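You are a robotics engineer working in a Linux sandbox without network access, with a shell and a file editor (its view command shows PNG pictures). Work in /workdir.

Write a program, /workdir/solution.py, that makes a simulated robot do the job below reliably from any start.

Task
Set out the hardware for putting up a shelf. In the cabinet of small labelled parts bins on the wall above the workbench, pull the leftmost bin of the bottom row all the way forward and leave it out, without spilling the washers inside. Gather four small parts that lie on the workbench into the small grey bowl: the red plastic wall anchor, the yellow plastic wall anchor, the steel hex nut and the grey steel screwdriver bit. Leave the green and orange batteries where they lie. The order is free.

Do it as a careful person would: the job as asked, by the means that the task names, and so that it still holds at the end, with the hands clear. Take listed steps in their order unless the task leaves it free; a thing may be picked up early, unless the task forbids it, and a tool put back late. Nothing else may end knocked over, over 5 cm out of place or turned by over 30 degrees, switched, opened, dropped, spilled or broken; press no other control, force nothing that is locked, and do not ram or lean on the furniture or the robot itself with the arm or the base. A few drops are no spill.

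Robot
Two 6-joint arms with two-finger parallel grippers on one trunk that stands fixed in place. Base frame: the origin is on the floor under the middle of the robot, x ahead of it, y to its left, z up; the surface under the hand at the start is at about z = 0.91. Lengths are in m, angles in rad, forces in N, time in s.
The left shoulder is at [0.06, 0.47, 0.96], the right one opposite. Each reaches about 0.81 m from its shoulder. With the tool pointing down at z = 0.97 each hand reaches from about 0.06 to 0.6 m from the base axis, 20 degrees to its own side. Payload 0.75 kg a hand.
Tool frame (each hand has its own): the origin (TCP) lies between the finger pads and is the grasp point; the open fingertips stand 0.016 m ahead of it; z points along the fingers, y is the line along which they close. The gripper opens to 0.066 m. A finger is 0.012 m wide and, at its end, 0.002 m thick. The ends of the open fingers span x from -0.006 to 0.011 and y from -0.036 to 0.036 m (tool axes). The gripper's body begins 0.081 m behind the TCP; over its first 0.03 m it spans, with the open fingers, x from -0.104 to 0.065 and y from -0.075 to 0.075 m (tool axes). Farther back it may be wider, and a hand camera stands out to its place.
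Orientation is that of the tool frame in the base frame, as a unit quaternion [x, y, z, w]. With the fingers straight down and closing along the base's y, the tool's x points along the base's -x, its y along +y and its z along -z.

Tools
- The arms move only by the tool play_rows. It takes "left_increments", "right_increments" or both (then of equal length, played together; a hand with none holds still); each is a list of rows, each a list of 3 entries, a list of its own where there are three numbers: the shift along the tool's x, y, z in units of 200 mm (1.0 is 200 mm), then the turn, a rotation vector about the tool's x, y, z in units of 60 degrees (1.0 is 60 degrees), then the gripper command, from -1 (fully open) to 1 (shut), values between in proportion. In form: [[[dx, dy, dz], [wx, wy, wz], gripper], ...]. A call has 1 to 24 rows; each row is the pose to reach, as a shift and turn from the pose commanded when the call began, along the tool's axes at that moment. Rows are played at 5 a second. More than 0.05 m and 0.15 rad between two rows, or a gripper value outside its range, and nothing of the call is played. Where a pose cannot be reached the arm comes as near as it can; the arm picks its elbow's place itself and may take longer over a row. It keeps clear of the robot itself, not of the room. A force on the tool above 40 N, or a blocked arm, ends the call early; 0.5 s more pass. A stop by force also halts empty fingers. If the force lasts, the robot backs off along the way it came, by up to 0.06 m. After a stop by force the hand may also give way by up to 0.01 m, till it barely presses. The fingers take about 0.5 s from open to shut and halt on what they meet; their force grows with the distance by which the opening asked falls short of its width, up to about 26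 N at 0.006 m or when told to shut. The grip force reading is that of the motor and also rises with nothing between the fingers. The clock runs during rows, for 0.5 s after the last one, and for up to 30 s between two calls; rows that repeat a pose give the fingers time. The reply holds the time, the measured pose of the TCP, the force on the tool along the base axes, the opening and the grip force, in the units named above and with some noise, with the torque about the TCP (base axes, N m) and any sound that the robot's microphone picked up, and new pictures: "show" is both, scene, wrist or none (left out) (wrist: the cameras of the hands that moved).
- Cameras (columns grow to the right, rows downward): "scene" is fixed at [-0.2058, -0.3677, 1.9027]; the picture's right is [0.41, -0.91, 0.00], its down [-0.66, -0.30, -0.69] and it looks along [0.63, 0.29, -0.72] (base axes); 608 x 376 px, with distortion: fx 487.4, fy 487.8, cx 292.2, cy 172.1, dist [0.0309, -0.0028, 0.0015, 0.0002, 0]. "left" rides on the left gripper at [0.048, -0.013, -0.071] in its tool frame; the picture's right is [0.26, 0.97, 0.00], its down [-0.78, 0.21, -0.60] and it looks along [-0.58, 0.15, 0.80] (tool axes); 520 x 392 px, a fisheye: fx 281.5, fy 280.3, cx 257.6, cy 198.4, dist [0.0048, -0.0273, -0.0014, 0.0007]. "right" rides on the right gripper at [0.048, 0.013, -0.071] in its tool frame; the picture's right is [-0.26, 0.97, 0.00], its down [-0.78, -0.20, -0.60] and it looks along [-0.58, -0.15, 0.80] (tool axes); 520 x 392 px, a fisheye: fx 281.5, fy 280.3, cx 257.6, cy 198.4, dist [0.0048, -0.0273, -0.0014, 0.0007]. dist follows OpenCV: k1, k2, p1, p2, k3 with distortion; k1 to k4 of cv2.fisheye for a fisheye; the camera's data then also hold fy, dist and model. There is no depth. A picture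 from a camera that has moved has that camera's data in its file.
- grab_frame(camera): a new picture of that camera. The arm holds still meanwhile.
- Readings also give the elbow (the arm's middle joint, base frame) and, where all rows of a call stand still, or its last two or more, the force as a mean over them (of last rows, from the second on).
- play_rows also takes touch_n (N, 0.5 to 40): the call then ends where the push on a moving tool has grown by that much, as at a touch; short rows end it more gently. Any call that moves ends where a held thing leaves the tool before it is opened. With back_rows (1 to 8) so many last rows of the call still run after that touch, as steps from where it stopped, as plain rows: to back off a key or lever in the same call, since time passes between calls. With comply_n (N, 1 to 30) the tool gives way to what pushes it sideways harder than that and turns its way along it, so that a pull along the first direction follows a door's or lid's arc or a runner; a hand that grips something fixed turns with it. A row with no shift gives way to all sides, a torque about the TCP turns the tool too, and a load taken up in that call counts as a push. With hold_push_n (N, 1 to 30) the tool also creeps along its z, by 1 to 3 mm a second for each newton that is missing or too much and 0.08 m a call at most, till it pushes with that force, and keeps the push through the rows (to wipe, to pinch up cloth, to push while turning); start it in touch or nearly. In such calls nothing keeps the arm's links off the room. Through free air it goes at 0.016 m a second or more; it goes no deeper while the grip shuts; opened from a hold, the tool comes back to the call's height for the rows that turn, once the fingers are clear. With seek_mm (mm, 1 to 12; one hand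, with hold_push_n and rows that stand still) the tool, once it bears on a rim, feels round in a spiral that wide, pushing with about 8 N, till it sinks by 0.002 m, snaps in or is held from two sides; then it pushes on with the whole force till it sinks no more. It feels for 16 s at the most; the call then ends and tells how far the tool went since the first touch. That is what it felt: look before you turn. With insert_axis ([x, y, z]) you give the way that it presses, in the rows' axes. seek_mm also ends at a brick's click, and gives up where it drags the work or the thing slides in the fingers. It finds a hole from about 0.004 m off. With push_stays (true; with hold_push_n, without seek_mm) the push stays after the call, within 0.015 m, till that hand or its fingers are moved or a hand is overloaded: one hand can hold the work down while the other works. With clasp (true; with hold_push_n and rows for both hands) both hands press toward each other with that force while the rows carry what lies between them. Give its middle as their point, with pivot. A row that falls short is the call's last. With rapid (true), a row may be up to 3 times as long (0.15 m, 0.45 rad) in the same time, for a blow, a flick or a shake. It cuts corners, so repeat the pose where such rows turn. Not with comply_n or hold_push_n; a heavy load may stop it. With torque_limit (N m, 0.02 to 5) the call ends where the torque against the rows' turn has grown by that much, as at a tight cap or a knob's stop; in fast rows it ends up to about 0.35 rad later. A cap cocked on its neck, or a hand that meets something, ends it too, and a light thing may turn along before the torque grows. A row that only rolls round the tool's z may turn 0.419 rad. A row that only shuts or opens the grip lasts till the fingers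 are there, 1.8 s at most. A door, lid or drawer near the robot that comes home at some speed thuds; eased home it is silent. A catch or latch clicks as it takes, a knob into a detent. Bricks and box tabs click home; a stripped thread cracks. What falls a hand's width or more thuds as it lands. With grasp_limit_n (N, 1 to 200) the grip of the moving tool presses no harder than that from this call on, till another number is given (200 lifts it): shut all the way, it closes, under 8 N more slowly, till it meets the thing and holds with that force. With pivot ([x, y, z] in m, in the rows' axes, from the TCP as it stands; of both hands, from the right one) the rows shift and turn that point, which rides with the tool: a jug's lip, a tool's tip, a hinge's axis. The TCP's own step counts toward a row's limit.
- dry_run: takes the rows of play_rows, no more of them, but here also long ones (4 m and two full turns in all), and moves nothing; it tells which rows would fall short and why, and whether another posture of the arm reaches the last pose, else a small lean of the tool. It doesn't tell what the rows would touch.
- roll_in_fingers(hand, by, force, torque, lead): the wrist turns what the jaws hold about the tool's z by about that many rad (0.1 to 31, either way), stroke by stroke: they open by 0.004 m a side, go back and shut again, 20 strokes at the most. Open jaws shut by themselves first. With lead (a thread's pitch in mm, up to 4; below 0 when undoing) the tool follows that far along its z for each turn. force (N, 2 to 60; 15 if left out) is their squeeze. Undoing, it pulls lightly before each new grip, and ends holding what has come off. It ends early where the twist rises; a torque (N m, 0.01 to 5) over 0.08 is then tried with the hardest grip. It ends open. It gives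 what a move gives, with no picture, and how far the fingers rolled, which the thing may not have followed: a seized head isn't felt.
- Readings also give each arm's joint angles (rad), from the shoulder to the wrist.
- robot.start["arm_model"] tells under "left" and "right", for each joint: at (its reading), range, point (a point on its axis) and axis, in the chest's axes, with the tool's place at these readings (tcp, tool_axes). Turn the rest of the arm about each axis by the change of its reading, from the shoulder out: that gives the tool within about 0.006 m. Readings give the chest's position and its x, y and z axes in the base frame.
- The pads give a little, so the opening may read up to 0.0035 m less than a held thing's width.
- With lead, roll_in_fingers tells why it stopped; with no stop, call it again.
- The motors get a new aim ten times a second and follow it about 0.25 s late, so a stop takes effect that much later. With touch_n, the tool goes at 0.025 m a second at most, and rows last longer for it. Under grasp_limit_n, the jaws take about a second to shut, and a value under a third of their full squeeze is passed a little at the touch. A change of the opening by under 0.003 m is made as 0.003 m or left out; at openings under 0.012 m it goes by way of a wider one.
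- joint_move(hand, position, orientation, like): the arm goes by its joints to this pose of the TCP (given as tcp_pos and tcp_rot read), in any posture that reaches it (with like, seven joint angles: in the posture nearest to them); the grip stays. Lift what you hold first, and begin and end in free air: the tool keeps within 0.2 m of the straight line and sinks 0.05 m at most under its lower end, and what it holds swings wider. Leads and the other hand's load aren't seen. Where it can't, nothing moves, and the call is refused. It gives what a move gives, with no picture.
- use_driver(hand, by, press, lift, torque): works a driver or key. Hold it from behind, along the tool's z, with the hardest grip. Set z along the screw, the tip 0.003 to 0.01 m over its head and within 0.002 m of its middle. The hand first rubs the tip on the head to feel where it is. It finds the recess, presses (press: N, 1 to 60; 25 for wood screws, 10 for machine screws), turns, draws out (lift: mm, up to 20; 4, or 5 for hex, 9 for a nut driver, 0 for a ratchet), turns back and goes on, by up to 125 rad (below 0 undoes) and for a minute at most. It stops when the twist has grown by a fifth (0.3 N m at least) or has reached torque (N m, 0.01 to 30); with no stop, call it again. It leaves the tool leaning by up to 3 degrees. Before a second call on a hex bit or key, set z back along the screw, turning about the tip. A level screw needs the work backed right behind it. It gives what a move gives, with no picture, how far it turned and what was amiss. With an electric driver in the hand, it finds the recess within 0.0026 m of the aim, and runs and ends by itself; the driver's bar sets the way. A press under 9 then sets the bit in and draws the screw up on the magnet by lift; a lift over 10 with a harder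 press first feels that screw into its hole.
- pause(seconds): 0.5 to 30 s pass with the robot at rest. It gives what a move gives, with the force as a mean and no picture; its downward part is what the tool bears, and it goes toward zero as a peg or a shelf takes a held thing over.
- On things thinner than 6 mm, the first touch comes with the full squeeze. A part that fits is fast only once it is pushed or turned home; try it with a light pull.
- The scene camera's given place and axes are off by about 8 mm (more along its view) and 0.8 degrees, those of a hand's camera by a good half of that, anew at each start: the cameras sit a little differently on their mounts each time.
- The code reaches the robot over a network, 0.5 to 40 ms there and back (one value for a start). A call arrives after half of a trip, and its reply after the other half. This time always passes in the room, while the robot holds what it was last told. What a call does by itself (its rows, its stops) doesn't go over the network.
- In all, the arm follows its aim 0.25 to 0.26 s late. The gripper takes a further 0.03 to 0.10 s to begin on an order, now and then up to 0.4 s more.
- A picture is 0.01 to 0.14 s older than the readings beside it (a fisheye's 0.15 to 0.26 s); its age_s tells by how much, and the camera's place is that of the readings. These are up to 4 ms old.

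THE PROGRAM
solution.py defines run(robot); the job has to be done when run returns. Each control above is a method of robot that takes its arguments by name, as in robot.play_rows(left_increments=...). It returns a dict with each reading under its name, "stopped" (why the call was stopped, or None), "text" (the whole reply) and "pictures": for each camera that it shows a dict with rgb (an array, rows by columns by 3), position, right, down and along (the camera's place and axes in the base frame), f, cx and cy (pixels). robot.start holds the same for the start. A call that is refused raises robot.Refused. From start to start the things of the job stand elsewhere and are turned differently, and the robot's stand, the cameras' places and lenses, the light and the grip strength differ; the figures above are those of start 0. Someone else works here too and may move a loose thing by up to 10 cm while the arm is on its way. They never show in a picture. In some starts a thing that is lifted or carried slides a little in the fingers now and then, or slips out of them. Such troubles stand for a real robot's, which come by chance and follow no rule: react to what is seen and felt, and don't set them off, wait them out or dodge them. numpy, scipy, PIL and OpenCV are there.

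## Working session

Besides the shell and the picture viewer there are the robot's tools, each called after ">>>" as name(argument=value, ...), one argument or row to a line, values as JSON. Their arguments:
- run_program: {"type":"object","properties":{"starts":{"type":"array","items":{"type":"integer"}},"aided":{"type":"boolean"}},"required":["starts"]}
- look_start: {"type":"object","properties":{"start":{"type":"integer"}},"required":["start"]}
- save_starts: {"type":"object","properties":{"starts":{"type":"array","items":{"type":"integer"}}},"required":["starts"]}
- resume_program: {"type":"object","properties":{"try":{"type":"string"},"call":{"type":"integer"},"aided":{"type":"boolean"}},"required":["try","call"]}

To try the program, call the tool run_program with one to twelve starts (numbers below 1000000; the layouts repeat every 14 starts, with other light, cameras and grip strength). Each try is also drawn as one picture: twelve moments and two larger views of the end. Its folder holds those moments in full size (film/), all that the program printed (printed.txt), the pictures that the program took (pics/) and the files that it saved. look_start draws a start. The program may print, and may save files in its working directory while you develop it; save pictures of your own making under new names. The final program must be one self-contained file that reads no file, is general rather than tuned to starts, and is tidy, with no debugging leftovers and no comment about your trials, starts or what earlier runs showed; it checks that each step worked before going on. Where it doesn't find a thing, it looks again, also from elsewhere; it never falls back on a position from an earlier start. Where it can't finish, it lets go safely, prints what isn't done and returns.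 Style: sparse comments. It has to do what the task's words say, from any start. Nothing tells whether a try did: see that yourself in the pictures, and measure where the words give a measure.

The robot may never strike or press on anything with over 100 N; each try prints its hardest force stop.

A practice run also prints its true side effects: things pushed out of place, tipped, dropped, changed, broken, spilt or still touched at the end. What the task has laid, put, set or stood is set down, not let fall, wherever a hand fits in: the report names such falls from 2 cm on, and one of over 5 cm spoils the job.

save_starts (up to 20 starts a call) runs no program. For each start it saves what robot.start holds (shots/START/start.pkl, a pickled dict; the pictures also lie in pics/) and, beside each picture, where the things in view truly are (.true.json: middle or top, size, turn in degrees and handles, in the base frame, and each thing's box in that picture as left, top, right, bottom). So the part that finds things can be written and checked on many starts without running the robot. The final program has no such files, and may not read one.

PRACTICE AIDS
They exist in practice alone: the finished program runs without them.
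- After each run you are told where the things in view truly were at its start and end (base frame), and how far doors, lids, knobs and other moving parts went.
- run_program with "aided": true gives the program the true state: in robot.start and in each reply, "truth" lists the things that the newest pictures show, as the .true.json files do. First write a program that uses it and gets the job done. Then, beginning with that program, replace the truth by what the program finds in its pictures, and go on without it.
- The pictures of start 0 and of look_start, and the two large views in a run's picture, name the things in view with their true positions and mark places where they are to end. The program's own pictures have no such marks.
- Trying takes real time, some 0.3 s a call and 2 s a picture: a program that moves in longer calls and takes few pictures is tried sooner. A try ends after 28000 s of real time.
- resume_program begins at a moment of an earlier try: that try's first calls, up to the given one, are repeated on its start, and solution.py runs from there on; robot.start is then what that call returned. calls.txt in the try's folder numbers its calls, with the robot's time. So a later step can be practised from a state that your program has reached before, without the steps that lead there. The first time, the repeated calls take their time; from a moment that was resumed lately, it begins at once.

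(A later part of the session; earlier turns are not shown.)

View /workdir/v/a.png

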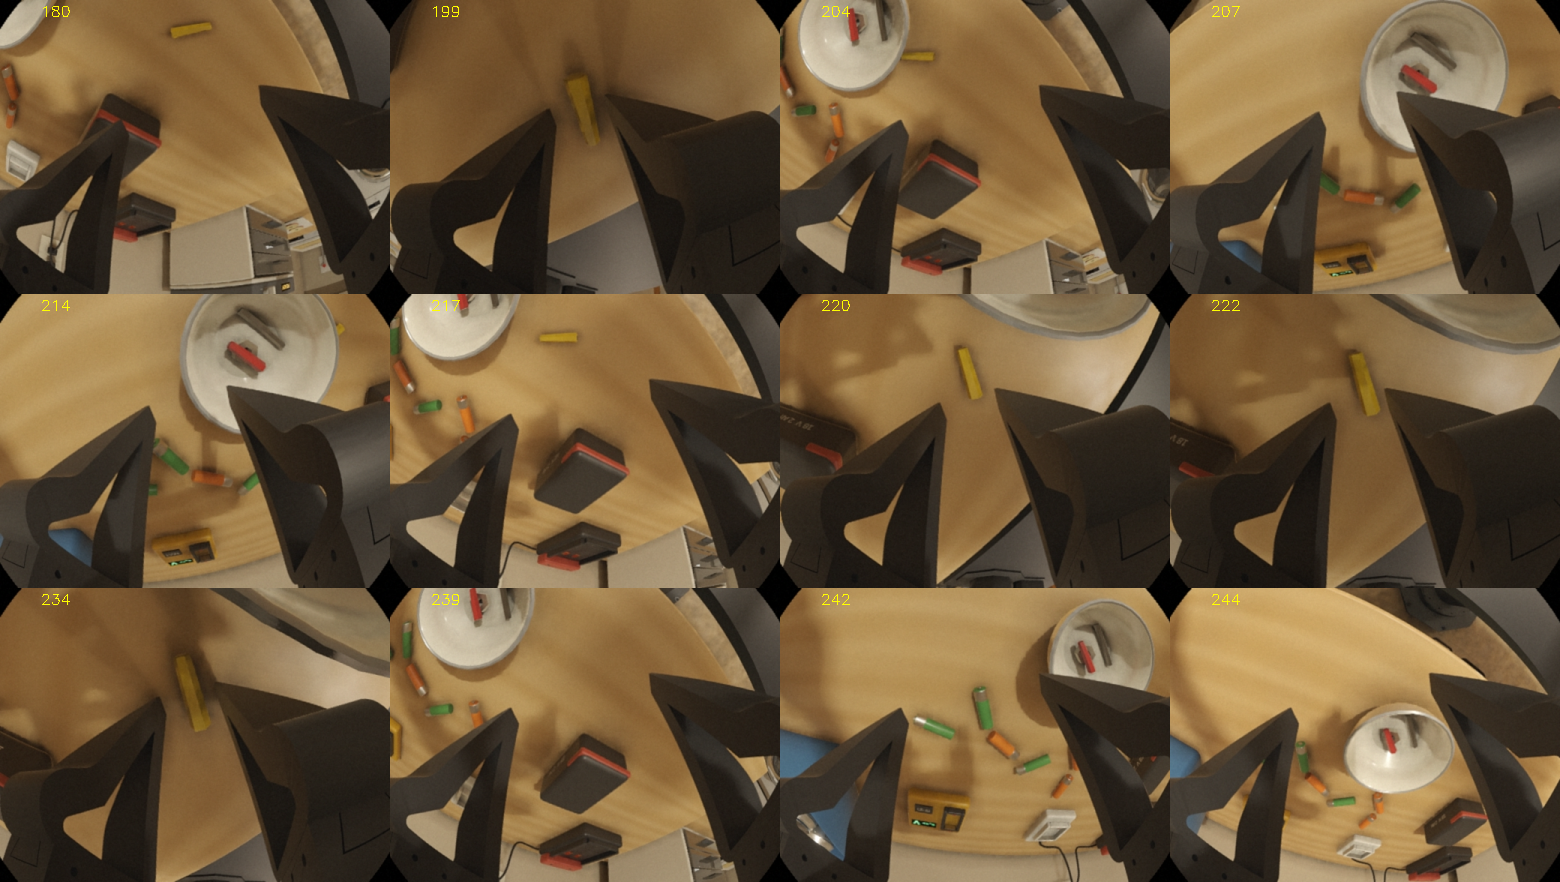

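```bash
cd /workdir; ls; cat build.sh; sed -n 1,330p dev/main.py
```

```text
__pycache__
build.sh
dev
mont.py
pics
runs
shots
showlog.py
solution.py
start0
summ.py
t1.py
t10.py
t11.py
t12.py
t13.py
t14.py
t15.py
t16.py
t17.py
t18.py
t19.py
t2.py
t20.py
t21.py
t22.py
t23.py
t24.py
t25.py
t26.py
t27.py
t28.py
t29.py
t3.py
t30.py
t31.py
t32.py
t33.py
t4.py
t5.py
t6.py
t7.py
t8.py
t9.py
v
#!/bin/sh
if [ "$1" = clean ]; then cp dev/main.py solution.py; else cat dev/main.py dev/debug.py $1 > solution.py; fi
python3 -m pyflakes dev/main.py 2>/dev/null; python3 -m py_compile solution.py
"""Gather four small parts into the grey bowl and pull out the lower left bin of the wall cabinet."""
import copy
import time
from collections import namedtuple

import cv2
import numpy as np
from scipy.optimize import least_squares
from scipy.spatial.transform import Rotation as Rot

# least: score that counts as seen; held: range of the opening on it; beside: its place off the bowl's middle.
Kind = namedtuple("Kind", "length width tint least held beside hexagon", defaults=[False])
Sighting = namedtuple("Sighting", "score xy yaw")
Rim = namedtuple("Rim", "score xy radius")

BENCH = 0.91
HOVER, CARRY = 1.05, 1.015
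UP = np.array([0.0, 0.0, 1.0])

# Tints are log(R/G) and log(G/B), less those of the wood.
GREY, RED, YELLOW = (-0.14, -0.24), (0.55, -0.25), (-0.08, 0.45)
PARTS = {
    "hex nut": Kind(0.020, 0.020, GREY, 0.6, (0.005, 0.024), -0.008, hexagon=True),
    "screwdriver bit": Kind(0.050, 0.007, GREY, 0.6, (0.003, 0.010), 0.009),
    "red anchor": Kind(0.035, 0.009, RED, 0.45, (0.003, 0.012), -0.007),
    "yellow anchor": Kind(0.035, 0.009, YELLOW, 0.55, (0.003, 0.012), 0.007),
}
BOWL_RADIUS, BOWL_HEIGHT, BOWL_FLOOR = 0.06, 0.053, 0.007

# The cabinet, from the lower left corner of its bins' fronts.
BIN_WIDTH, BIN_HEIGHT, COLUMN_PITCH, ROW_PITCH, ROWS, COLUMNS = 0.072, 0.0505, 0.078, 0.0625, 3, 5
TAB_ROOT, TAB_SIZE = np.array([0.0, -BIN_WIDTH / 2, 0.0125]), np.array([0.0167, 0.0272, 0.0027])
BIN_TRAVEL = 0.09

OPEN, TOOL_LENGTH, LINK, WRIST_REACH = 0.066, 0.2, 0.303, 0.58
LEANS = np.radians(np.arange(60))
# How far waist, shoulder (per metre of reach) and elbow trail their command.
PLAY = np.array([0.002, 0.044, 0.007])
# A finger in tool axes: x, y outward from its pad, z.
FINGERTIP = np.array([0.004, 0.0, 0.016])
TIP_NEAR, TIP_FAR = (0.0087, 0.0, 0.016), (-0.0007, -0.0005, 0.016)
KNEE, SPINE = (0.0186, 0.0238, -0.0353), (-0.029, 0.0079, -0.05)
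FINGER = [TIP_NEAR, TIP_FAR, KNEE, SPINE, (0.0185, 0.006, -0.037), (0.025, 0.027, -0.042),
          (0.025, 0.027, -0.058), (0.019, 0.006, -0.07), (-0.04, 0.009, -0.07), (-0.04, 0.027, -0.07)]


class StepFailed(Exception):
    pass


def wrap(angle, period=2 * np.pi):
    return (angle + period / 2) % period - period / 2


def heading(yaw):
    return np.array([np.cos(yaw), np.sin(yaw)])


def pointing_down(yaw, lean=(0, 0)):
    """Tool axes with the hand camera's back to yaw and the fingers swung towards lean (rad)."""
    swing = Rot.from_rotvec([lean[1], -lean[0], 0]) * Rot.from_rotvec(yaw * UP)
    return swing.as_matrix() @ np.diag([-1.0, 1.0, -1.0])


def backed(point, rotation, height):
    """The point, drawn back along the tool's axis till it is so much higher."""
    return point + height * rotation[:, 2] / rotation[2, 2]


def finger_points(points, side, opening):
    return np.array(points) * [1, side, 1] + [0, side * opening / 2, 0]


def along_edges(edges, count=12):
    edges, t = np.array(edges, float), np.linspace(0.08, 0.92, count)[:, None, None]
    points = (edges[:, 0] * (1 - t) + edges[:, 1] * t).reshape(-1, edges.shape[2])
    return points, np.tile(edges[:, 1] - edges[:, 0], (count, 1))


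def ramp(x, low, high):
    return np.clip((x - low) / (high - low), 0, 1).astype(np.float32)


def blur(image, sigma):
    return cv2.GaussianBlur(image, (0, 0), sigma)


def offsets(half, pitch):
    n = round(half / pitch)
    return np.stack(np.mgrid[-n:n + 1, -n:n + 1], -1) * pitch


def mean_over(image, region):
    return cv2.filter2D(image, -1, np.float32(region / region.sum()), borderType=cv2.BORDER_CONSTANT)


class View:
    """A hand camera's picture, with the tool's pose and the pixels that show the room."""

    def __init__(self, picture, position, rotation, opening):
        self.rgb = picture["rgb"].astype(np.float32)
        self.light = blur(np.log(self.rgb[..., 0] + 10), 0.7)
        self.origin = np.array(picture["position"], float)
        self.axes = Rot.from_matrix(np.transpose([picture[k] for k in ("right", "down", "along")])).as_matrix()
        self.focal = np.array([picture["f"], picture["fy"]])
        self.centre = np.array([picture["cx"], picture["cy"]])
        self.dist = np.r_[picture["dist"][::-1], 1]
        self.position, self.rotation, self.opening = position, rotation, opening
        self.seen = cv2.erode(np.uint8(self.rgb.max(2) > 3), np.ones((7, 7), np.uint8))

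    def project(self, points):
        q = (points - self.origin) @ self.axes
        r = np.hypot(q[..., 0], q[..., 1]) + 1e-12
        angle = np.arctan2(r, q[..., 2])
        radius = np.where(angle < 1.25, angle * np.polyval(self.dist, angle ** 2), 5.0)
        return q[..., :2] * (radius / r)[..., None] * self.focal + self.centre

    def sample(self, points):
        uv = np.float32(self.project(points))
        return cv2.remap(self.rgb, uv, None, cv2.INTER_LINEAR), cv2.remap(self.seen, uv, None, cv2.INTER_NEAREST) > 0

    def from_tool(self, points):
        return points @ self.rotation.T + self.position

    def mount(self, shift):
        """Move the camera to its true place on the hand and mask the fingers."""
        self.origin += self.rotation @ shift
        for side in (-1, 1):
            corners = self.from_tool(finger_points(FINGER, side, self.opening))
            uv = self.project(np.linspace(corners[:, None], corners[None], 8).reshape(-1, 3))
            hull = cv2.convexHull(np.int32(uv[np.abs(uv - self.centre).max(1) < 400]))
            cv2.fillPoly(self.seen, [hull], 0)
            cv2.polylines(self.seen, [hull], True, 0, 7)
        return self


def normals(view, points, directions):
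    normal = (view.project(points + 0.01 * directions) - view.project(points)) @ [[0, -1], [1, 0]]
    return normal / (np.linalg.norm(normal, axis=1, keepdims=True) + 1e-12)


def fit_edges(view, light, edges, place, start, reaches):
    """Parameters of place() that lay the edges on the picture, bright side to their left.

    Also gives the share of each edge that matches and that is in view."""
    points, directions = along_edges(edges)
    x = np.array(start, float)
    for reach in reaches:
        placed = place(x, points)
        uv, normal = view.project(placed), normals(view, placed, place(x, points + directions) - placed)
        steps = np.arange(-reach - 1, reach + 1.1, 0.5)
        probes = np.float32(uv[:, None] + steps[:, None] * normal[:, None])
        profile = cv2.remap(light, probes, None, cv2.INTER_LINEAR)
        clear = cv2.remap(view.seen, probes, None, cv2.INTER_NEAREST).all(1)
        rise = profile[:, 4:] - profile[:, :-4]
        good = clear & (rise.max(1) > 0.15)
        weight = np.maximum(rise - 0.7 * rise.max(1, keepdims=True), 0) + 1e-9
        found = uv + normal * (weight @ steps[2:-2] / weight.sum(1))[:, None]

        def misses(x):
            return np.r_[good * np.sum((view.project(place(x, points)) - found) * normal, 1), 20 * (x - start)]

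        x = least_squares(misses, x, loss="cauchy", x_scale=0.001).x
    hit = good & (np.abs(misses(x)[:len(points)]) < 1.2)
    return x, hit.reshape(-1, len(edges)).mean(0), clear.reshape(-1, len(edges)).mean(0)


def camera_shift(views):
    """Where the camera sits against its given place, from the outline of the open fingers."""
    view, light = views[0], np.max([v.light for v in views], axis=0)
    edges = [finger_points(edge[::-side], side, view.opening) for side in (-1, 1)
             for edge in ((KNEE, TIP_NEAR), (TIP_NEAR, TIP_FAR), (TIP_FAR, SPINE))]

    def place(shift, points):
        return view.from_tool(points - shift)

    points, directions = along_edges(edges)
    normal = normals(view, place(0, points), directions @ view.rotation.T)
    shifts = np.mgrid[-9:10, -9:10, -9:10].reshape(3, -1).T * 0.0018
    uv, soft = view.project(place(shifts[:, None], points)), blur(light, 3)
    outer, inner = (cv2.remap(soft, np.float32(uv + k * normal), None, cv2.INTER_LINEAR,
                              borderMode=cv2.BORDER_REPLICATE) for k in (4, -4))
    start = shifts[(outer - inner).mean(1).argmax()]
    return fit_edges(view, light, edges, place, start, (6, 4, 2))[0]


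class Plan:
    """A view redrawn on a level plane, with each cell's tint against the wood of the bench."""

    def __init__(self, view, centre, half, pitch, height=0.004):
        self.pitch, self.eye = pitch, view.origin - (BENCH + height) * UP
        self.xy = offsets(half, pitch) + centre[:2]
        rgb, seen = view.sample(np.dstack([self.xy, np.full(self.xy.shape[:2], BENCH + height)]))
        self.seen = np.float32(seen)
        rgb = blur(rgb, 0.8) + 1
        log = np.log(rgb)
        # Bright pixels are paler than the surface they show.
        tint = log[..., :2] - log[..., 1:] + 0.31 * np.maximum(log[..., :1] - np.log(105), 0)
        wood = np.array([0.41, 0.62])
        for spread in (0.2, 0.1):
            like = seen & (np.linalg.norm(tint - wood, axis=2) < spread)
            if like.any():
                wood = np.median(tint[like], axis=0)
        self.tint = np.float32(tint - wood)
        self.light = log[..., 2] - (np.median(log[like, 2]) if like.any() else 4.0)
        self.strength = np.linalg.norm(self.tint, axis=2) + 1e-6
        self.taken = ramp(self.strength, 0.1, 0.24) * self.seen
        self.free = self.seen - self.taken + 0.4 * (1 - self.seen)
        # Gloss washes a yellow tint out, but not its hue.
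        red, green, blue = np.moveaxis(rgb, 2, 0)
        hue = (green - blue) / np.maximum(red - blue, 1)
        hue -= np.median(hue[like]) if like.any() else 0.6
        self.yellow = ramp(hue, 0.055, 0.105) * (hue < 0.3) * ramp(1 - blue / red, 0.3, 0.4) * self.seen

    def project(self, points):
        return (points - self.xy[0, 0])[..., ::-1] / self.pitch

    def without(self, rim):
        """A copy with bare wood in the bowl's place, so that a part stands out right beside it."""
        plan = copy.deepcopy(self)
        for share in np.linspace(0, 1, 8):
            scale = self.eye[2] / (self.eye[2] - share * BOWL_HEIGHT + 0.004)
            radius = rim.radius * (0.4 + 0.6 * share ** 0.6) + 0.0025
            hidden = self.distance(self.eye[:2] + scale * (rim.xy - self.eye[:2])) < scale * radius
            plan.tint[hidden], plan.yellow[hidden], plan.free[hidden], plan.seen[hidden] = 0, 0, 1, 1
        return plan

    def likeness(self, tint):
        along = self.tint @ tint / np.linalg.norm(tint)
        return ramp(along / np.linalg.norm(tint), 0.25, 0.9) * ramp(along / self.strength, 0.7, 0.9) * self.seen

    def distance(self, xy):
        return np.linalg.norm(self.xy - xy, axis=2)

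    def peaks(self, score, least, apart):
        score, found = score.copy(), []
        while score.max() > least:
            found.append(np.unravel_index(score.argmax(), score.shape))
            score[self.distance(self.xy[found[-1]]) < apart] = 0
        return found


def beyond(cells, kind, yaw):
    """How far cells lie beyond the ends and beyond the sides of a part."""
    return (np.abs(cells @ heading(yaw)) - kind.length / 2,
            np.abs(cells @ heading(yaw + np.pi / 2)) - kind.width / 2)


def find_parts(plan, name, least, alone=1.6):
    """Places where the part's colour fills its outline with bare wood around, best first."""
    kind = PARTS[name]
    colour = np.maximum(plan.likeness(kind.tint), plan.yellow * (kind.tint == YELLOW))
    if colour.sum() * plan.pitch ** 2 < 0.3 * kind.length * kind.width:
        return []
    colour += 0.4 * (1 - plan.seen)
    cells = offsets(kind.length / 2 + 0.01, plan.pitch)
    yaws = np.arange(18) * np.pi / 18
    if kind.hexagon:
        r = np.linalg.norm(cells, axis=2)
        outlines = [((r > 0.006) & (r < 0.009), (r > 0.014) & (r < 0.019))]
    else:
        outlines = [((a < -0.002) & (b < -0.001),
                     (a < 0) * (b > 0.002) * (b < 0.006) + 2.5 * (a > 0.005) * (a < 0.01) * (b < 0))
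                    for a, b in (beyond(cells, kind, yaw) for yaw in yaws)]
    scores = [mean_over(colour, body) - alone * (1 - mean_over(plan.free, around)) for body, around in outlines]
    best, turn = np.max(scores, 0), np.argmax(scores, 0)
    return [Sighting(best[at], *refine(plan, kind, plan.xy[at], yaws[turn[at]]))
            for at in plan.peaks(best, least, 0.025)]


def refine(plan, kind, xy, yaw):
    """A part's centre, and the direction of its length or of a pair of its flats."""
    near = (plan.distance(xy) < kind.length) & (plan.seen > 0)
    cells, depth = plan.xy[near], (plan.tint @ kind.tint)[near]
    for _ in range(4):
        r = np.linalg.norm(cells - xy, axis=1)
        a, b = beyond(cells - xy, kind, yaw)
        inside = r < 0.0135 if kind.hexagon else (a < 0.005) & (b < 0.0025)
        if not inside.any():
            break
        weight = ramp(depth / max(np.percentile(depth[inside], 80), 1e-6), 0.4, 0.7) * inside + 1e-9
        if kind.hexagon:
            weight[r < 0.007] = 1
        xy = np.average(cells, 0, weight)
        order = 6 if kind.hexagon else 2
        yaw = np.angle(np.sum(weight * ((cells - xy) @ [1, 1j]) ** order)) / order
    return xy, yaw


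def find_bowl(view, centre, half):
    """Pale grey discs with a round edge of the bowl's width at the height of its rim, best first."""
    plan = Plan(view, centre, half, 0.0015, BOWL_HEIGHT)
    r = np.linalg.norm(offsets(BOWL_RADIUS + 0.01, plan.pitch), axis=2) - BOWL_RADIUS
    grey = plan.likeness(GREY) * ramp(plan.light, -0.7, -0.4)
    inside, around = (mean_over(grey, ring) / np.maximum(mean_over(plan.seen, ring), 0.4)
                      for ring in ((r > -0.02) & (r < 0), (r > 0.001) & (r < 0.009)))
    circle = heading(np.arange(37) * np.pi / 18).T
    rim, greyness = np.stack([circle[:-1], circle[1:]], 1), np.float32(7 * plan.tint @ GREY)
    bowls = []
    for at in plan.peaks(inside - around, 0.3, 0.1)[:4]:
        fit, hit, clear = fit_edges(plan, greyness, rim, lambda x, points: x[:2] + x[2] * points,
                                    np.r_[plan.xy[at], BOWL_RADIUS], (6, 3, 2))
        if abs(fit[2] - BOWL_RADIUS) < 0.008 and hit.mean() > 0.7 * max(clear.mean(), 0.35):
            bowls.append(Rim(hit.mean(), fit[:2], fit[2]))
    return sorted(bowls, key=lambda bowl: -bowl.score)


def find_cabinet(view):
    """The rough pose of the cabinet on the wall ahead, by the dark rails between its rows of bins."""
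    pitch, top = 0.003, ROWS * ROW_PITCH
    right, up = np.mgrid[-30:131, -4:65] * pitch
    bins = (up > 0) & (up < top) & (up % ROW_PITCH < BIN_HEIGHT)
    rails = (up > -0.006) & (up < top) & ~bins
    inside, beside = (right > 0) & (right < COLUMNS * COLUMN_PITCH), right < -0.03
    regions = ((rails & inside, 1), (bins & inside, -1), (rails & beside, -0.4), (bins & beside, 0.4),
               (bins & (right < 0) & (right > -0.007), 0.25), (bins & (right > 0) & (right < 0.01), -0.25))
    kernel = np.float32(sum(weight * region / region.sum() for region, weight in regions))
    wall = offsets(0.45, pitch)[:, 60:-60] @ [[0, -1, 0], [0, 0, 1]]
    best, pose = 0.15, None
    for depth in np.arange(0.16, 0.41, 0.02):
        for roll in np.radians([-5, -2.5, 0, 2.5, 5]):
            points = view.position + [depth, 0, 0] + wall @ Rot.from_rotvec([roll, 0, 0]).as_matrix().T
            rgb, seen = view.sample(points)
            light = np.log(rgb[..., 0] + 5) * seen
            dark = ramp(cv2.morphologyEx(light, cv2.MORPH_BLACKHAT, np.ones((9, 9), np.uint8)), 0.3, 0.9) * seen
            score = cv2.filter2D(dark, -1, kernel, anchor=(4, 30), borderType=cv2.BORDER_CONSTANT)
            at = np.unravel_index(score.argmax(), score.shape)
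            if score[at] > best:
                best, pose = score[at], np.r_[points[at], roll, 0, 0]
    return pose
```

```bash
cd /workdir; sed -n 330,940p dev/main.py
```

```text
    return pose


def posed(pose, points):
    return Rot.from_rotvec(pose[3:]).apply(points) + pose[:3]


def cabinet_edges():
    """The cabinet's left side, twice for weight, then the bins' tops and the shaded undersides of their tabs."""
    sides = [((0, 0, row * ROW_PITCH + BIN_HEIGHT), (0, 0, row * ROW_PITCH)) for row in range(ROWS)]
    top = np.array([(0, -BIN_WIDTH, BIN_HEIGHT), (0, 0, BIN_HEIGHT)])
    tab = TAB_ROOT + np.array([(0, -1, -1), (0, 1, -1), (-2, 1, -1), (-2, -1, -1), (0, -1, -1)]) * TAB_SIZE / 2
    edges = []
    for column, row in np.ndindex(COLUMNS - 1, ROWS):
        corner = [0, -column * COLUMN_PITCH, row * ROW_PITCH]
        edges += [top + corner] + [tab[k:k + 2] + corner for k in range(4 if row else 1)]
    return 2 * sides + edges


def fit_cabinet(view, pose):
    pose, hit, clear = fit_edges(view, view.light, cabinet_edges(), posed, pose, (12, 8, 5, 3, 2))
    if hit.sum() < 0.65 * clear.sum() or hit[:ROWS].sum() < 0.6:
        raise StepFailed("the bins could not be made out")
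    return pose


class Arm:
    """Moves the measured pose of one hand, leading each big joint by what its friction holds back."""

    def __init__(self, robot, side):
        self.robot, self.side = robot, side
        self.sign = 1 if side == "left" else -1
        self.shoulder = np.array([0.06, 0.47 * self.sign, 0.96])
        self.read(robot.start)
        self.home = self.position, self.rotation
        self.lead = np.zeros(3)
        self.width = OPEN
        self.camera_shift = None

    def read(self, reply):
        self.position = np.array(reply[self.side + "_tcp_pos"])
        self.rotation = Rot.from_quat(reply[self.side + "_tcp_rot"]).as_matrix()
        self.force = np.array(reply[self.side + "_contact_force"])
        self.opening = reply[self.side + "_opening"]

    def wrist(self, point, rotation):
        return point - TOOL_LENGTH * rotation[:, 2] - self.shoulder

    def reaches(self, point, rotation, margin=0.0):
        return np.linalg.norm(self.wrist(point, rotation)) < WRIST_REACH - margin

    def joints(self, point, rotation):
        """Turn of the waist, rise of the upper arm, and rise of the forearm against it."""
        x, y, z = wrist = self.wrist(point, rotation)
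        bend = np.arccos(min(np.linalg.norm(wrist), 0.6) / (2 * LINK))
        return np.array([np.arctan2(y, x), np.arctan2(z, np.hypot(x, y)) + bend, -2 * bend])

    def forearm(self):
        """The forearm's axes: along it, along the elbow's axis, and upward across it."""
        waist, upper, elbow = self.joints(self.position, self.rotation)
        return Rot.from_euler("ZY", [waist, -upper - elbow]).as_matrix().T

    def command(self, joints, lead, rotation):
        waist, upper, elbow = joints + lead
        out, up = LINK * (heading(upper) + heading(upper + elbow))
        rotation = Rot.from_euler("ZYZ", [waist, -lead[1] - lead[2], -joints[0]]).as_matrix() @ rotation
        return self.shoulder + np.r_[out * heading(waist), up] + TOOL_LENGTH * rotation[:, 2], rotation

    def azimuth(self, point):
        return np.arctan2(point[1] - self.shoulder[1], point[0] - self.shoulder[0])

    def leaning(self, point, lean, yaw=None):
        azimuth = self.azimuth(point)
        return pointing_down(azimuth if yaw is None else yaw, lean * heading(azimuth))

    def lean(self, point, margin=0.0, heights=(0,)):
        """The least outward lean with which the tool reaches the point, drawn back to each of the heights."""
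        for lean in LEANS:
            rotation = self.leaning(point, lean)
            if all(self.reaches(backed(point, rotation, height), rotation, margin) for height in heights):
                break
        return lean

    def facing(self, point, yaw=None):
        return self.leaning(point, self.lean(point, 0.012), yaw)

    def in_reach(self, point, rotation):
        return rotation if self.reaches(point, rotation) else self.facing(point, np.arctan2(*-rotation[1::-1, 0]))

    def play(self, poses):
        """Go on from the first pose through the others; False if the arm was stopped."""
        for first in range(0, len(poses) - 1, 24):
            origin, axes = poses[first]
            rows = [[((point - origin) @ axes / 0.2).tolist(),
                     (Rot.from_matrix(axes.T @ rotation).as_rotvec() * 3 / np.pi).tolist(),
                     float(1 - 2 * self.width / OPEN)] for point, rotation in poses[first + 1:first + 25]]
            try:
                reply = self.robot.play_rows(**{self.side + "_increments": rows})
            except self.robot.Refused:
                return False
            self.read(reply)
            if reply["stopped"]:
                self.lead = np.array([0, -abs(self.lead[1]), 0])
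                return False
        return True

    def move(self, target, rotation=None, width=None, step=0.035, shoulder=True):
        self.width = self.width if width is None else width
        shift = target - self.position
        turn = np.zeros(3) if rotation is None else Rot.from_matrix(rotation @ self.rotation.T).as_rotvec()
        count = int(max(np.linalg.norm(shift) / step, np.linalg.norm(turn) / 0.12)) + 1
        joints, rotation = self.joints(self.position, self.rotation), self.rotation
        poses = [self.command(joints, self.lead, rotation)]
        for share in np.arange(1, count + 1) / count:
            point, turned = self.position + share * shift, Rot.from_rotvec(share * turn).as_matrix() @ self.rotation
            ahead = self.joints(point, turned)
            if not shoulder:
                ahead[1:] = joints[1], ahead[1] + ahead[2] - joints[1]
            play = PLAY * [1, np.linalg.norm(self.wrist(point, turned)[:2]), 1]
            moving = np.abs(ahead - joints) > 0.0005
            lead = np.where(moving, np.sign(ahead - joints) * play, self.lead * [1, shoulder, 1])
            if np.abs(lead - self.lead).max() > 0.008:
                poses += [self.command(joints, part, rotation) for part in ((self.lead + lead) / 2, lead)]
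            joints, self.lead, rotation = ahead, lead, turned
            poses.append(self.command(joints, lead, rotation))
        return self.play(poses)

    def go(self, *args, **kwargs):
        if not self.move(*args, **kwargs):
            raise StepFailed("the move was cut short")

    def nudge(self, target):
        """A short, exact move. The shoulder, which has most play, rests; the tool leans a little instead."""
        along, axis, _ = self.forearm()
        swing = (target - self.position) @ along / (TOOL_LENGTH * np.cross(axis, self.rotation[:, 2]) @ along)
        self.go(target, Rot.from_rotvec(swing * axis).as_matrix() @ self.rotation, step=0.005, shoulder=False)

    def lower(self, target):
        """Sink to the target, or till the tool bears lightly on something, and take the push back."""
        stalled = 0.0
        while self.position[2] > target[2] + 0.0005:
            before, step = self.position, 0.0018
            self.nudge(before + np.r_[np.clip(0.7 * (target - before)[:2], -0.002, 0.002), -step])
            stalled = max(0.0, stalled + 0.7 * step - (before - self.position)[2])
            if stalled > (0.0005 if self.force @ self.forearm()[2] > 11 else 0.006):
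                self.play([(self.position + rise * UP, self.rotation) for rise in (0, stalled + 0.003)])
                break

    def rise(self, height):
        """Go straight up, leaning further if the reach requires it."""
        for _ in range(3):
            if self.position[2] < height - 0.012:
                point = np.r_[self.position[:2], height]
                self.move(point, self.in_reach(point, self.rotation), step=0.015)

    def park(self):
        for _ in range(3):
            if np.linalg.norm(self.position - self.home[0]) > 0.04:
                self.rise(HOVER)
                self.move(*self.home)

    def grip(self, width):
        self.width = min(width, OPEN)
        self.play([self.home] * 4)

    def picture(self):
        time.sleep(0.25)
        picture = self.robot.grab_frame(camera=self.side)["pictures"][self.side]
        return View(picture, self.position, self.rotation, self.opening)

    def look(self):
        return self.picture().mount(self.camera_shift)

    def look_from(self, stations):
        views = []
        for x, y, yaw in stations:
            point = np.array([x, y * self.sign, 1.14])
            self.move(point, self.facing(point, -yaw * self.sign), OPEN)
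            views.append(self.picture())
        self.park()
        if self.camera_shift is None:
            self.camera_shift = camera_shift(views)
        return [view.mount(self.camera_shift) for view in views]


class Gathering:
    STATIONS = (((0.30, 0.43, 0), (0.29, 0.31, 0), (0.29, 0.19, 0.1), (0.29, 0.08, 0.3)),
                ((0.38, 0.42, 0.2), (0.38, 0.26, 0.3), (0.36, 0.08, 0.7), (0.25, 0.04, 0.2), (0.24, 0.36, -0.2)))
    BOWL_LEAN, PICK_LEAN = np.radians(25.5), np.radians(40)

    def __init__(self, arms):
        self.arms = arms
        self.bowl, self.slid = None, np.zeros(2)
        self.placed = set()

    def run(self):
        """Fetch what lies on the bench till a fresh look finds nothing left; gives what is missing."""
        stations, empty_looks = self.STATIONS[0], 0
        for _ in range(7):
            found = self.survey(stations)
            if not found and len(self.placed) == len(PARTS):
                break
            if found and self.bowl is not None:
                for name, places in found.items():
                    self.placed.discard(name)
                    self.fetch(name, places)
                    self.put_bowl_back()
            else:
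                empty_looks += 1
                if empty_looks > 2:
                    break
            stations = self.STATIONS[empty_looks % 2]
        return [name for name in PARTS if name not in self.placed]

    def survey(self, stations):
        for arm in self.arms:
            arm.park()
        views = [view for arm in self.arms for view in arm.look_from(stations)]
        looks = [(Plan(view, view.position + [0.12, 0, 0], 0.26, 0.00125),
                  find_bowl(view, view.position + [0.1, 0, 0], 0.27)) for view in views]
        bowls = [rim for _, rims in looks for rim in rims if self.within_reach(rim.xy)]
        self.bowl = max(bowls, key=lambda rim: rim.score).xy if bowls else None
        found = {}
        for name, kind in PARTS.items():
            for part in self.on_bench(looks, name, 0.75 if name in self.placed else kind.least):
                if all(np.linalg.norm(part.xy - xy) > 0.05 for xy in found.get(name, [])):
                    found.setdefault(name, []).append(part.xy)
        return found

    def within_reach(self, xy):
        return min(arm.lean(np.r_[xy, BENCH + 0.07]) for arm in self.arms) < self.PICK_LEAN

    def on_bench(self, looks, name, least):
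        """Sightings of the part, best first. One that is not in the open is sought right beside the bowl."""
        seen = [part for plan, _ in looks for part in find_parts(plan, name, least) if self.within_reach(part.xy)
                and (self.bowl is None or np.linalg.norm(part.xy - self.bowl) > 0.045)]
        if not seen and name not in self.placed:
            seen = [part for plan, rims in looks for rim in rims for part in find_parts(plan.without(rim), name, 0.5)
                    if 0.04 < np.linalg.norm(part.xy - rim.xy) < 0.09]
        return sorted(seen, key=lambda part: -part.score)

    def fetch(self, name, places):
        tries = 0
        while places and tries < 8:
            xy = places.pop(0)
            arm, direct = self.choose_arm(xy)
            self.take_turn(arm)
            try:
                spot = None if direct else self.handover_spot(arm)
                part, plan = self.hover(arm, name, xy)
                if part is None:
                    continue
                wrong_arm = np.linalg.norm(part.xy - xy) > 0.02 and self.choose_arm(part.xy) != (arm, direct)
                xy = part.xy
                if not wrong_arm and not self.make_room(arm, xy):
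                    self.pick(arm, name, part, plan)
                    if direct and self.put_in_bowl(arm, name):
                        self.placed.add(name)
                        return
                    xy = self.set_down(arm, spot)
                places.insert(0, xy)
            except StepFailed as trouble:
                print(f"{name}: {trouble}")
                places[:0] = self.recover(arm, xy)
            tries += 1

    def take_turn(self, arm):
        for other in self.arms:
            if other is not arm:
                other.park()
        return arm

    def bowl_lean(self, arm):
        return arm.lean(np.r_[self.bowl, BENCH + 0.03], heights=(0, CARRY - BENCH - 0.03))

    def choose_arm(self, xy):
        """The arm to pick with, and whether it also reaches into the bowl."""
        leans = {arm: arm.lean(np.r_[xy, BENCH + 0.07]) for arm in self.arms}
        by_reach = sorted(self.arms, key=lambda arm: np.linalg.norm(xy - arm.shoulder[:2]))
        for arm in by_reach:
            if self.serves_bowl(arm) and leans[arm] <= max(np.radians(14), leans[by_reach[0]]):
                return arm, True
        return by_reach[0], False

    def serves_bowl(self, arm):
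        return self.bowl_lean(arm) <= max(self.BOWL_LEAN, min(map(self.bowl_lean, self.arms)))

    def hover(self, arm, name, xy):
        """Look for the part from above; near the bowl from further out, to see under its rim."""
        shift, ahead = self.off_bowl(xy, 0.12), heading(arm.azimuth(xy))
        point = np.r_[xy + shift - max(shift @ ahead - 0.02, 0) * ahead, HOVER]
        arm.rise(CARRY)
        arm.go(point, arm.facing(point), OPEN)
        view = arm.look()
        plan = Plan(view, xy, 0.17, 0.001)
        parts = self.on_bench([(plan, self.follow_bowl(view))], name, PARTS[name].least - 0.05)
        return (parts[0] if parts else None), plan

    def off_bowl(self, xy, distance):
        """The shift that takes a place at least so far from the bowl's middle."""
        return (xy - self.bowl) * max(distance / (np.linalg.norm(xy - self.bowl) + 1e-9) - 1, 0)

    def follow_bowl(self, view):
        rims = find_bowl(view, self.bowl, 0.19)
        if rims:
            self.bowl = rims[0].xy
        return rims

    def make_room(self, arm, xy):
        """Slide the bowl a little if it stands too near the part for the fingers; True if it was slid."""
        total = self.slid - self.off_bowl(xy, 0.097)
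        shift = total * 0.04 / max(np.linalg.norm(total), 0.04) - self.slid
        if np.linalg.norm(shift) < 0.013:
            return False
        self.slide_bowl(arm, shift)
        return True

    def put_bowl_back(self):
        for _ in range(2):
            if np.linalg.norm(self.slid) > 0.018:
                arm = self.take_turn(min(self.arms, key=self.bowl_lean))
                try:
                    self.slide_bowl(arm, -self.slid)
                except StepFailed as trouble:
                    print(f"bowl: {trouble}")
                    arm.rise(CARRY)

    def slide_bowl(self, arm, shift):
        """Pinch the nearer side of the rim, in line with the shift so that the bowl does not turn."""
        azimuth = arm.azimuth(self.bowl)
        across = wrap(np.arctan2(shift[1], shift[0]) - azimuth, np.pi)
        inward = heading(azimuth + across)

        def rim(moved=0):
            return np.r_[self.bowl + moved - (BOWL_RADIUS - 0.004) * inward, BENCH + BOWL_HEIGHT]

        lean = max(arm.lean(rim(moved), 0.01, (0, 0.05)) for moved in (0, shift)) * heading(azimuth)
        rotation = pointing_down(azimuth + wrap(across + np.pi / 2, np.pi), lean + 0.15 * inward)
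        arm.rise(CARRY)
        arm.go(backed(rim(), rotation, 0.05), rotation, 0.036)
        self.follow_bowl(arm.look())
        before = self.bowl
        arm.go(backed(rim(), rotation, 0.03), rotation, step=0.008)
        arm.go(rim(), rotation, step=0.006)
        arm.grip(0)
        arm.move(arm.position + np.r_[shift, 0], step=0.004)
        arm.grip(0.036)
        arm.move(backed(arm.position, rotation, 0.05), step=0.008)
        self.bowl = before + shift
        self.follow_bowl(arm.look())
        self.slid = self.slid + self.bowl - before

    def grasp_rotation(self, arm, kind, part, plan, gap):
        """The most upright grasp in reach that keeps the fingers off the bowl and other things."""
        period = np.pi / 3 if kind.hexagon else np.pi
        azimuth = arm.azimuth(part.xy)
        yaws = azimuth + wrap(part.yaw - azimuth + period * np.arange(round(np.pi / period)), np.pi)
        outline = [(TIP_NEAR, KNEE), (TIP_FAR, SPINE), (TIP_FAR, FINGER[-1]), (TIP_NEAR, FINGER[6])]
        fingers = np.vstack([finger_points(along_edges(outline)[0], side, gap) for side in (-1, 1)]) - FINGERTIP
        a, b = beyond(plan.xy - part.xy, kind, part.yaw)
        clutter = blur(plan.taken * ((a > 0.003) | (b > 0.003)), 2)

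        def cost(yaw, lean):
            rotation = pointing_down(yaw, lean)
            if not arm.reaches(np.r_[part.xy, BENCH + 0.05] - rotation @ FINGERTIP, rotation):
                return np.inf
            points = fingers @ rotation.T + np.r_[part.xy, 0]
            low = points[points[:, 2] < BOWL_HEIGHT + 0.005]
            in_bowl = max(0, BOWL_RADIUS + 0.006 - np.linalg.norm(low[:, :2] - self.bowl, axis=1).min())
            cells = np.clip(np.int32((low[:, :2] - plan.xy[0, 0]) / plan.pitch), 0, len(clutter) - 1)
            in_clutter = np.average(clutter[cells[:, 0], cells[:, 1]], weights=1 + 2 * (low[:, 2] < 0.018))
            return (6 * np.linalg.norm(lean) + 6 * abs(rotation[2, 1]) + 0.3 * abs(yaw - azimuth)
                    + 800 * in_bowl + 8 * in_clutter)

        options = [(yaw, lean) for yaw in yaws for lean in offsets(0.7, 0.05).reshape(-1, 2)]
        return pointing_down(*min(options, key=lambda option: cost(*option)))

    def pick(self, arm, name, part, plan):
        kind = PARTS[name]
        gap = kind.width + 0.016
        rotation = self.grasp_rotation(arm, kind, part, plan, gap)
        tips = np.vstack([finger_points([TIP_NEAR, TIP_FAR], side, gap) for side in (-1, 1)])
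        contact = BENCH - (tips @ rotation[2]).min()

        def above(xy, height):
            return np.r_[xy - (rotation @ (FINGERTIP - 0.004 * UP))[:2], contact + height]

        start = above(part.xy, 0.085)
        arm.go(start, arm.in_reach(start, rotation), gap)
        for height, step in ((0.05, 0.012), (0.024, 0.008)):
            arm.go(above(part.xy, height), rotation, step=step)
            part = self.sight(arm, name, part)
            if part is None:
                raise StepFailed("it no longer lies under the hand")
        for _ in range(3):
            arm.nudge(above(part.xy, 0.014))
            arm.nudge(above(part.xy, 0.008))
            arm.lower(above(part.xy, -0.008))
            part = self.sight(arm, name, part) or part
            off = np.abs((above(part.xy, 0) - arm.position) * [1, 1, 0] @ rotation)
            if off[0] < max(0.0035, kind.length / 6) and off[1] < 0.0055 and arm.position[2] < contact + 0.007:
                break
            arm.nudge(arm.position + 0.018 * UP)
        if abs(rotation[2, 1]) > 0.1 and not kind.hexagon:
            # Closing lifts the lower finger of a tilted hand off the bench.
            arm.grip(0.013)
            arm.lower(arm.position - 0.006 * UP)
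        arm.grip(0)
        if not kind.held[0] < arm.opening < kind.held[1]:
            arm.grip(gap)
            raise StepFailed("the grasp missed")
        arm.rise(CARRY)
        self.check_held(arm)

    @staticmethod
    def sight(arm, name, part):
        """The part from close by, if it still lies as it did."""
        for seen in find_parts(Plan(arm.look(), part.xy, 0.055, 0.0006), name, 0.35, alone=0.7):
            turned = not PARTS[name].hexagon and abs(wrap(seen.yaw - part.yaw, np.pi)) > 0.35
            if np.linalg.norm(seen.xy - part.xy) < 0.02 and not turned:
                return seen
        return None

    @staticmethod
    def check_held(arm):
        if arm.opening < 0.002:
            raise StepFailed("it slipped from the fingers")

    def put_in_bowl(self, arm, name):
        """False, with the part still held, if the bowl has gone beyond this arm's reach."""
        kind = PARTS[name]
        for _ in range(5):
            if not self.serves_bowl(arm):
                return False
            expected, rotation = self.bowl, arm.leaning(self.bowl, self.bowl_lean(arm))
            depth = BENCH + BOWL_FLOOR + 0.006 + 0.003 * len(self.placed)
            offset = depth * UP - rotation @ (FINGERTIP - [0, kind.beside, 0])

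            def inside(height):
                return backed(np.r_[self.bowl, 0] + offset, rotation, height)

            arm.go(inside(CARRY - offset[2]), rotation, step=0.025)
            self.check_held(arm)
            if not self.follow_bowl(arm.look()):
                self.seek_bowl(arm)
                continue
            if np.linalg.norm(self.bowl - expected) > 0.025:
                continue
            expected = self.bowl
            arm.go(inside(0.05), rotation, step=0.012)
            self.follow_bowl(arm.look())
            if np.linalg.norm(self.bowl - expected) > 0.015:
                arm.rise(CARRY)
                continue
            arm.go(inside(0.02), rotation, step=0.008)
            arm.nudge(inside(0.008))
            arm.lower(inside(0))
            self.check_held(arm)
            arm.grip(arm.opening + 0.012)
            arm.move(backed(arm.position, rotation, CARRY - arm.position[2]), step=0.015)
            return True
        raise StepFailed("the bowl was not found")

    def seek_bowl(self, arm):
        """Look from higher up, down the fingers: they hide what lies further out."""
        for further in (0, 0.08, -0.08):
            aim = np.r_[self.bowl + further * heading(arm.azimuth(self.bowl)), BENCH + BOWL_HEIGHT]
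            rotation = arm.leaning(aim, arm.lean(aim, 0.012, (0.14,)))
            arm.go(backed(aim, rotation, 0.14), rotation)
            if self.follow_bowl(arm.look()):
                return

    def handover_spot(self, arm):
        """A bare place on the bench that both arms reach."""
        point = np.array([0.33, 0.02 * arm.sign, HOVER + 0.03])
        arm.rise(CARRY)
        arm.go(point, arm.facing(point, -0.3 * arm.sign))
        view = arm.look()
        self.follow_bowl(view)
        plan = Plan(view, np.array([0.34, 0.0]), 0.16, 0.002)
        bare = np.uint8(blur(plan.free, 1) > 0.6) * (plan.distance(self.bowl) > BOWL_RADIUS + 0.02)
        room = np.minimum(cv2.distanceTransform(np.pad(bare, 1), cv2.DIST_L2, 5)[1:-1, 1:-1] * plan.pitch, 0.045)
        stretch = np.max([plan.distance(each.shoulder[:2]) for each in self.arms], axis=0)
        score = room - np.maximum(stretch - 0.56, 0) - 0.01 * stretch
        return plan.xy[np.unravel_index(score.argmax(), score.shape)]

    def set_down(self, arm, spot):
        spot = self.handover_spot(arm) if spot is None else spot
        rotation = arm.facing(np.r_[spot, BENCH + 0.06], -0.5 * arm.sign)
        place = np.r_[spot, BENCH] - rotation @ FINGERTIP
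        start = np.r_[place[:2], CARRY]
        arm.go(start, arm.facing(start, -0.5 * arm.sign), step=0.025)
        arm.go(place + 0.024 * UP, rotation, step=0.012)
        arm.nudge(place + 0.012 * UP)
        arm.lower(place - 0.005 * UP)
        arm.grip(arm.opening + 0.014)
        arm.rise(CARRY)
        return spot

    def recover(self, arm, xy):
        """Free the hand after a failed step; gives the places to look for the part."""
        held = arm.width == 0
        arm.rise(CARRY)
        for _ in range(3 if held and arm.opening > 0.002 else 0):
            try:
                return [self.set_down(arm, None)]
            except StepFailed:
                arm.rise(CARRY)
        round_bowl = self.bowl + BOWL_RADIUS * heading(np.radians([70, 130, -130, -70]) * arm.sign).T
        return [arm.position[:2], *round_bowl] if held else [xy]


class BinPull:
    # A flatter tool would line up with the forearm, where the wrist cannot follow.
    LOOKING, PULLING = (pointing_down(0, (tilt, 0)) for tilt in np.radians([60, 75]))

    def __init__(self, arms):
        self.arms = arms
        self.out = 0.0

    def run(self):
        for arm in self.arms:
            pulled = any(self.try_from(arm, y * arm.sign) for y in (0.47, 0.58, 0.33, 0.18))
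            arm.park()
            if pulled:
                return True
        return False

    def try_from(self, arm, y):
        for _ in range(3):
            try:
                pose = self.look_for_cabinet(arm, y)
                if pose is None:
                    break
                self.draw(arm, self.take_tab(arm, pose))
                self.let_go(arm)
                return True
            except StepFailed as trouble:
                print(f"bin: {trouble}")
                self.let_go(arm)
        return False

    def look_for_cabinet(self, arm, y):
        for _ in range(3):
            arm.go(np.array([0.5, y, 1.19]), self.LOOKING, OPEN)
            pose = find_cabinet(arm.look())
            if pose is None or abs(pose[1] - 0.015 - y) < 0.02:
                return pose
            y = pose[1] - 0.015
            if not arm.reaches(np.array([0.5, y, 1.19]), self.LOOKING):
                return None
        return pose

    def take_tab(self, arm, pose):
        """Grip the tab by its sides, moving only forward; gives the tool's x for the shut bin."""
        tool = self.PULLING

        def before_tab(back, left=0.0):
            tips = Rot.from_rotvec(pose[3:]).inv().apply(arm.position + tool @ FINGERTIP - pose[:3])
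            return arm.position + TAB_ROOT + [-back - self.out, left, 0] - tips

        arm.go(before_tab(max(0.11 - self.out, 0.06), 0.012), tool, step=0.03)
        pose = fit_cabinet(arm.look(), pose)
        arm.go(before_tab(0.045, 0.006), tool, step=0.012)
        pose = fit_cabinet(arm.look(), pose)
        target = before_tab(0.007)
        for back in (0.02, 0.01, 0.004, 0):
            if (target - arm.position)[0] > back + 0.0015:
                arm.move(target - [back, 0, 0], tool, 0.05, step=0.004)
        arm.grip(0)
        if not 0.02 < arm.opening < 0.033:
            raise StepFailed("the tab is not between the fingers")
        return arm.position[0] + self.out

    def draw(self, arm, shut):
        """Pull along the runners till the bin comes to its stop."""
        drag, strain = [], 0.0
        for _ in range(40):
            before = arm.position[0]
            left = BIN_TRAVEL - (shut - before)
            self.out = max(self.out, BIN_TRAVEL - left - 0.01)
            step = 0.012 if 0.022 < left < BIN_TRAVEL - 0.003 else 0.0015
            moved = arm.move(arm.position - [step, 0, 0], step=0.004)
            if arm.opening < 0.02:
                raise StepFailed("the tab slipped from the fingers")
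            drag.append(arm.force[0])
            strain = max(0.0, strain + 0.6 * step - (before - arm.position[0]))
            if left < 0.012 and (not moved or strain > 0.0005 and drag[-1] > np.median(drag[-7:]) + 5):
                return
            if not moved:
                break
        raise StepFailed("it does not come all the way")

    def let_go(self, arm):
        arm.grip(0.05)
        arm.move(arm.position + [-0.03, 0, 0.003], step=0.008)
        arm.move(np.array([0.5, arm.position[1], 1.19]), self.LOOKING, OPEN, step=0.02)


def run(robot):
    arms = [Arm(robot, side) for side in ("right", "left")]
    missing = Gathering(arms).run()
    pulled = BinPull(arms).run()
    for name in missing:
        print(f"Not done: the {name} is not known to be in the bowl.")
    if not pulled:
        print("Not done: the bin is not pulled all the way out.")
    if pulled and not missing:
        print("Done: the four parts are in the bowl and the bin is out.")
```

```bash
cd /workdir; cat mont.py; ls runs | tail -15; ls runs/020_start2007 runs/020_start2007/pics | tail -40; cat runs/020_start2007/printed.txt; python3 mont.py runs/020_start2007 3 1.0 206 208 213 216 221 223 229 231 233
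```

```text
import sys,glob,cv2,numpy as np
run,cols,sc=sys.argv[1],int(sys.argv[2]),float(sys.argv[3]); ims=[]
for n in sys.argv[4:]:
    im=cv2.resize(cv2.imread(glob.glob(f'runs/{run}/pics/{n}_*.png')[0]),None,fx=sc,fy=sc,interpolation=cv2.INTER_AREA if sc<1 else cv2.INTER_CUBIC)
    cv2.putText(im,n,(40,16),0,0.5,(0,255,255),1); ims.append(im)
ims+=[ims[0]*0]*(-len(ims)%cols)
cv2.imwrite('v/a.png',np.vstack([np.hstack(ims[i:i+cols]) for i in range(0,len(ims),cols)]))
018_start1004
018_start1007
018_start1009
019_start1009
019_start1011
019_start1013
020_start2001
020_start2002
020_start2003
020_start2004
020_start2005
020_start2006
020_start2007
021_start2001
021_start2007
166_left.json
166_left.png
169_left.json
169_left.png
185_right.json
185_right.png
188_right.json
188_right.png
190_right.json
190_right.png
192_right.json
192_right.png
195_left.json
195_left.png
198_left.json
198_left.png
200_left.json
200_left.png
202_left.json
202_left.png
206_right.json
206_right.png
208_right.json
208_right.png
213_right.json
213_right.png
216_right.json
216_right.png
221_right.json
221_right.png
223_right.json
223_right.png
229_right.json
229_right.png
231_right.json
231_right.png
233_right.json
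233_right.png
235_right.json
235_right.png
bin: the bins could not be made out
bin: the bins could not be made out
bin: the bins could not be made out
Done: the four parts are in the bowl and the bin is out.Traceback (most recent call last):
  File "/workdir/mont.py", line 4, in <module>
    im=cv2.resize(cv2.imread(glob.glob(f'runs/{run}/pics/{n}_*.png')[0]),None,fx=sc,fy=sc,interpolation=cv2.INTER_AREA if sc<1 else cv2.INTER_CUBIC)
                             ~~~~~~~~~~~~~~~~~~~~~~~~~~~~~~~~~~~~~~~^^^
IndexError: list index out of range
```

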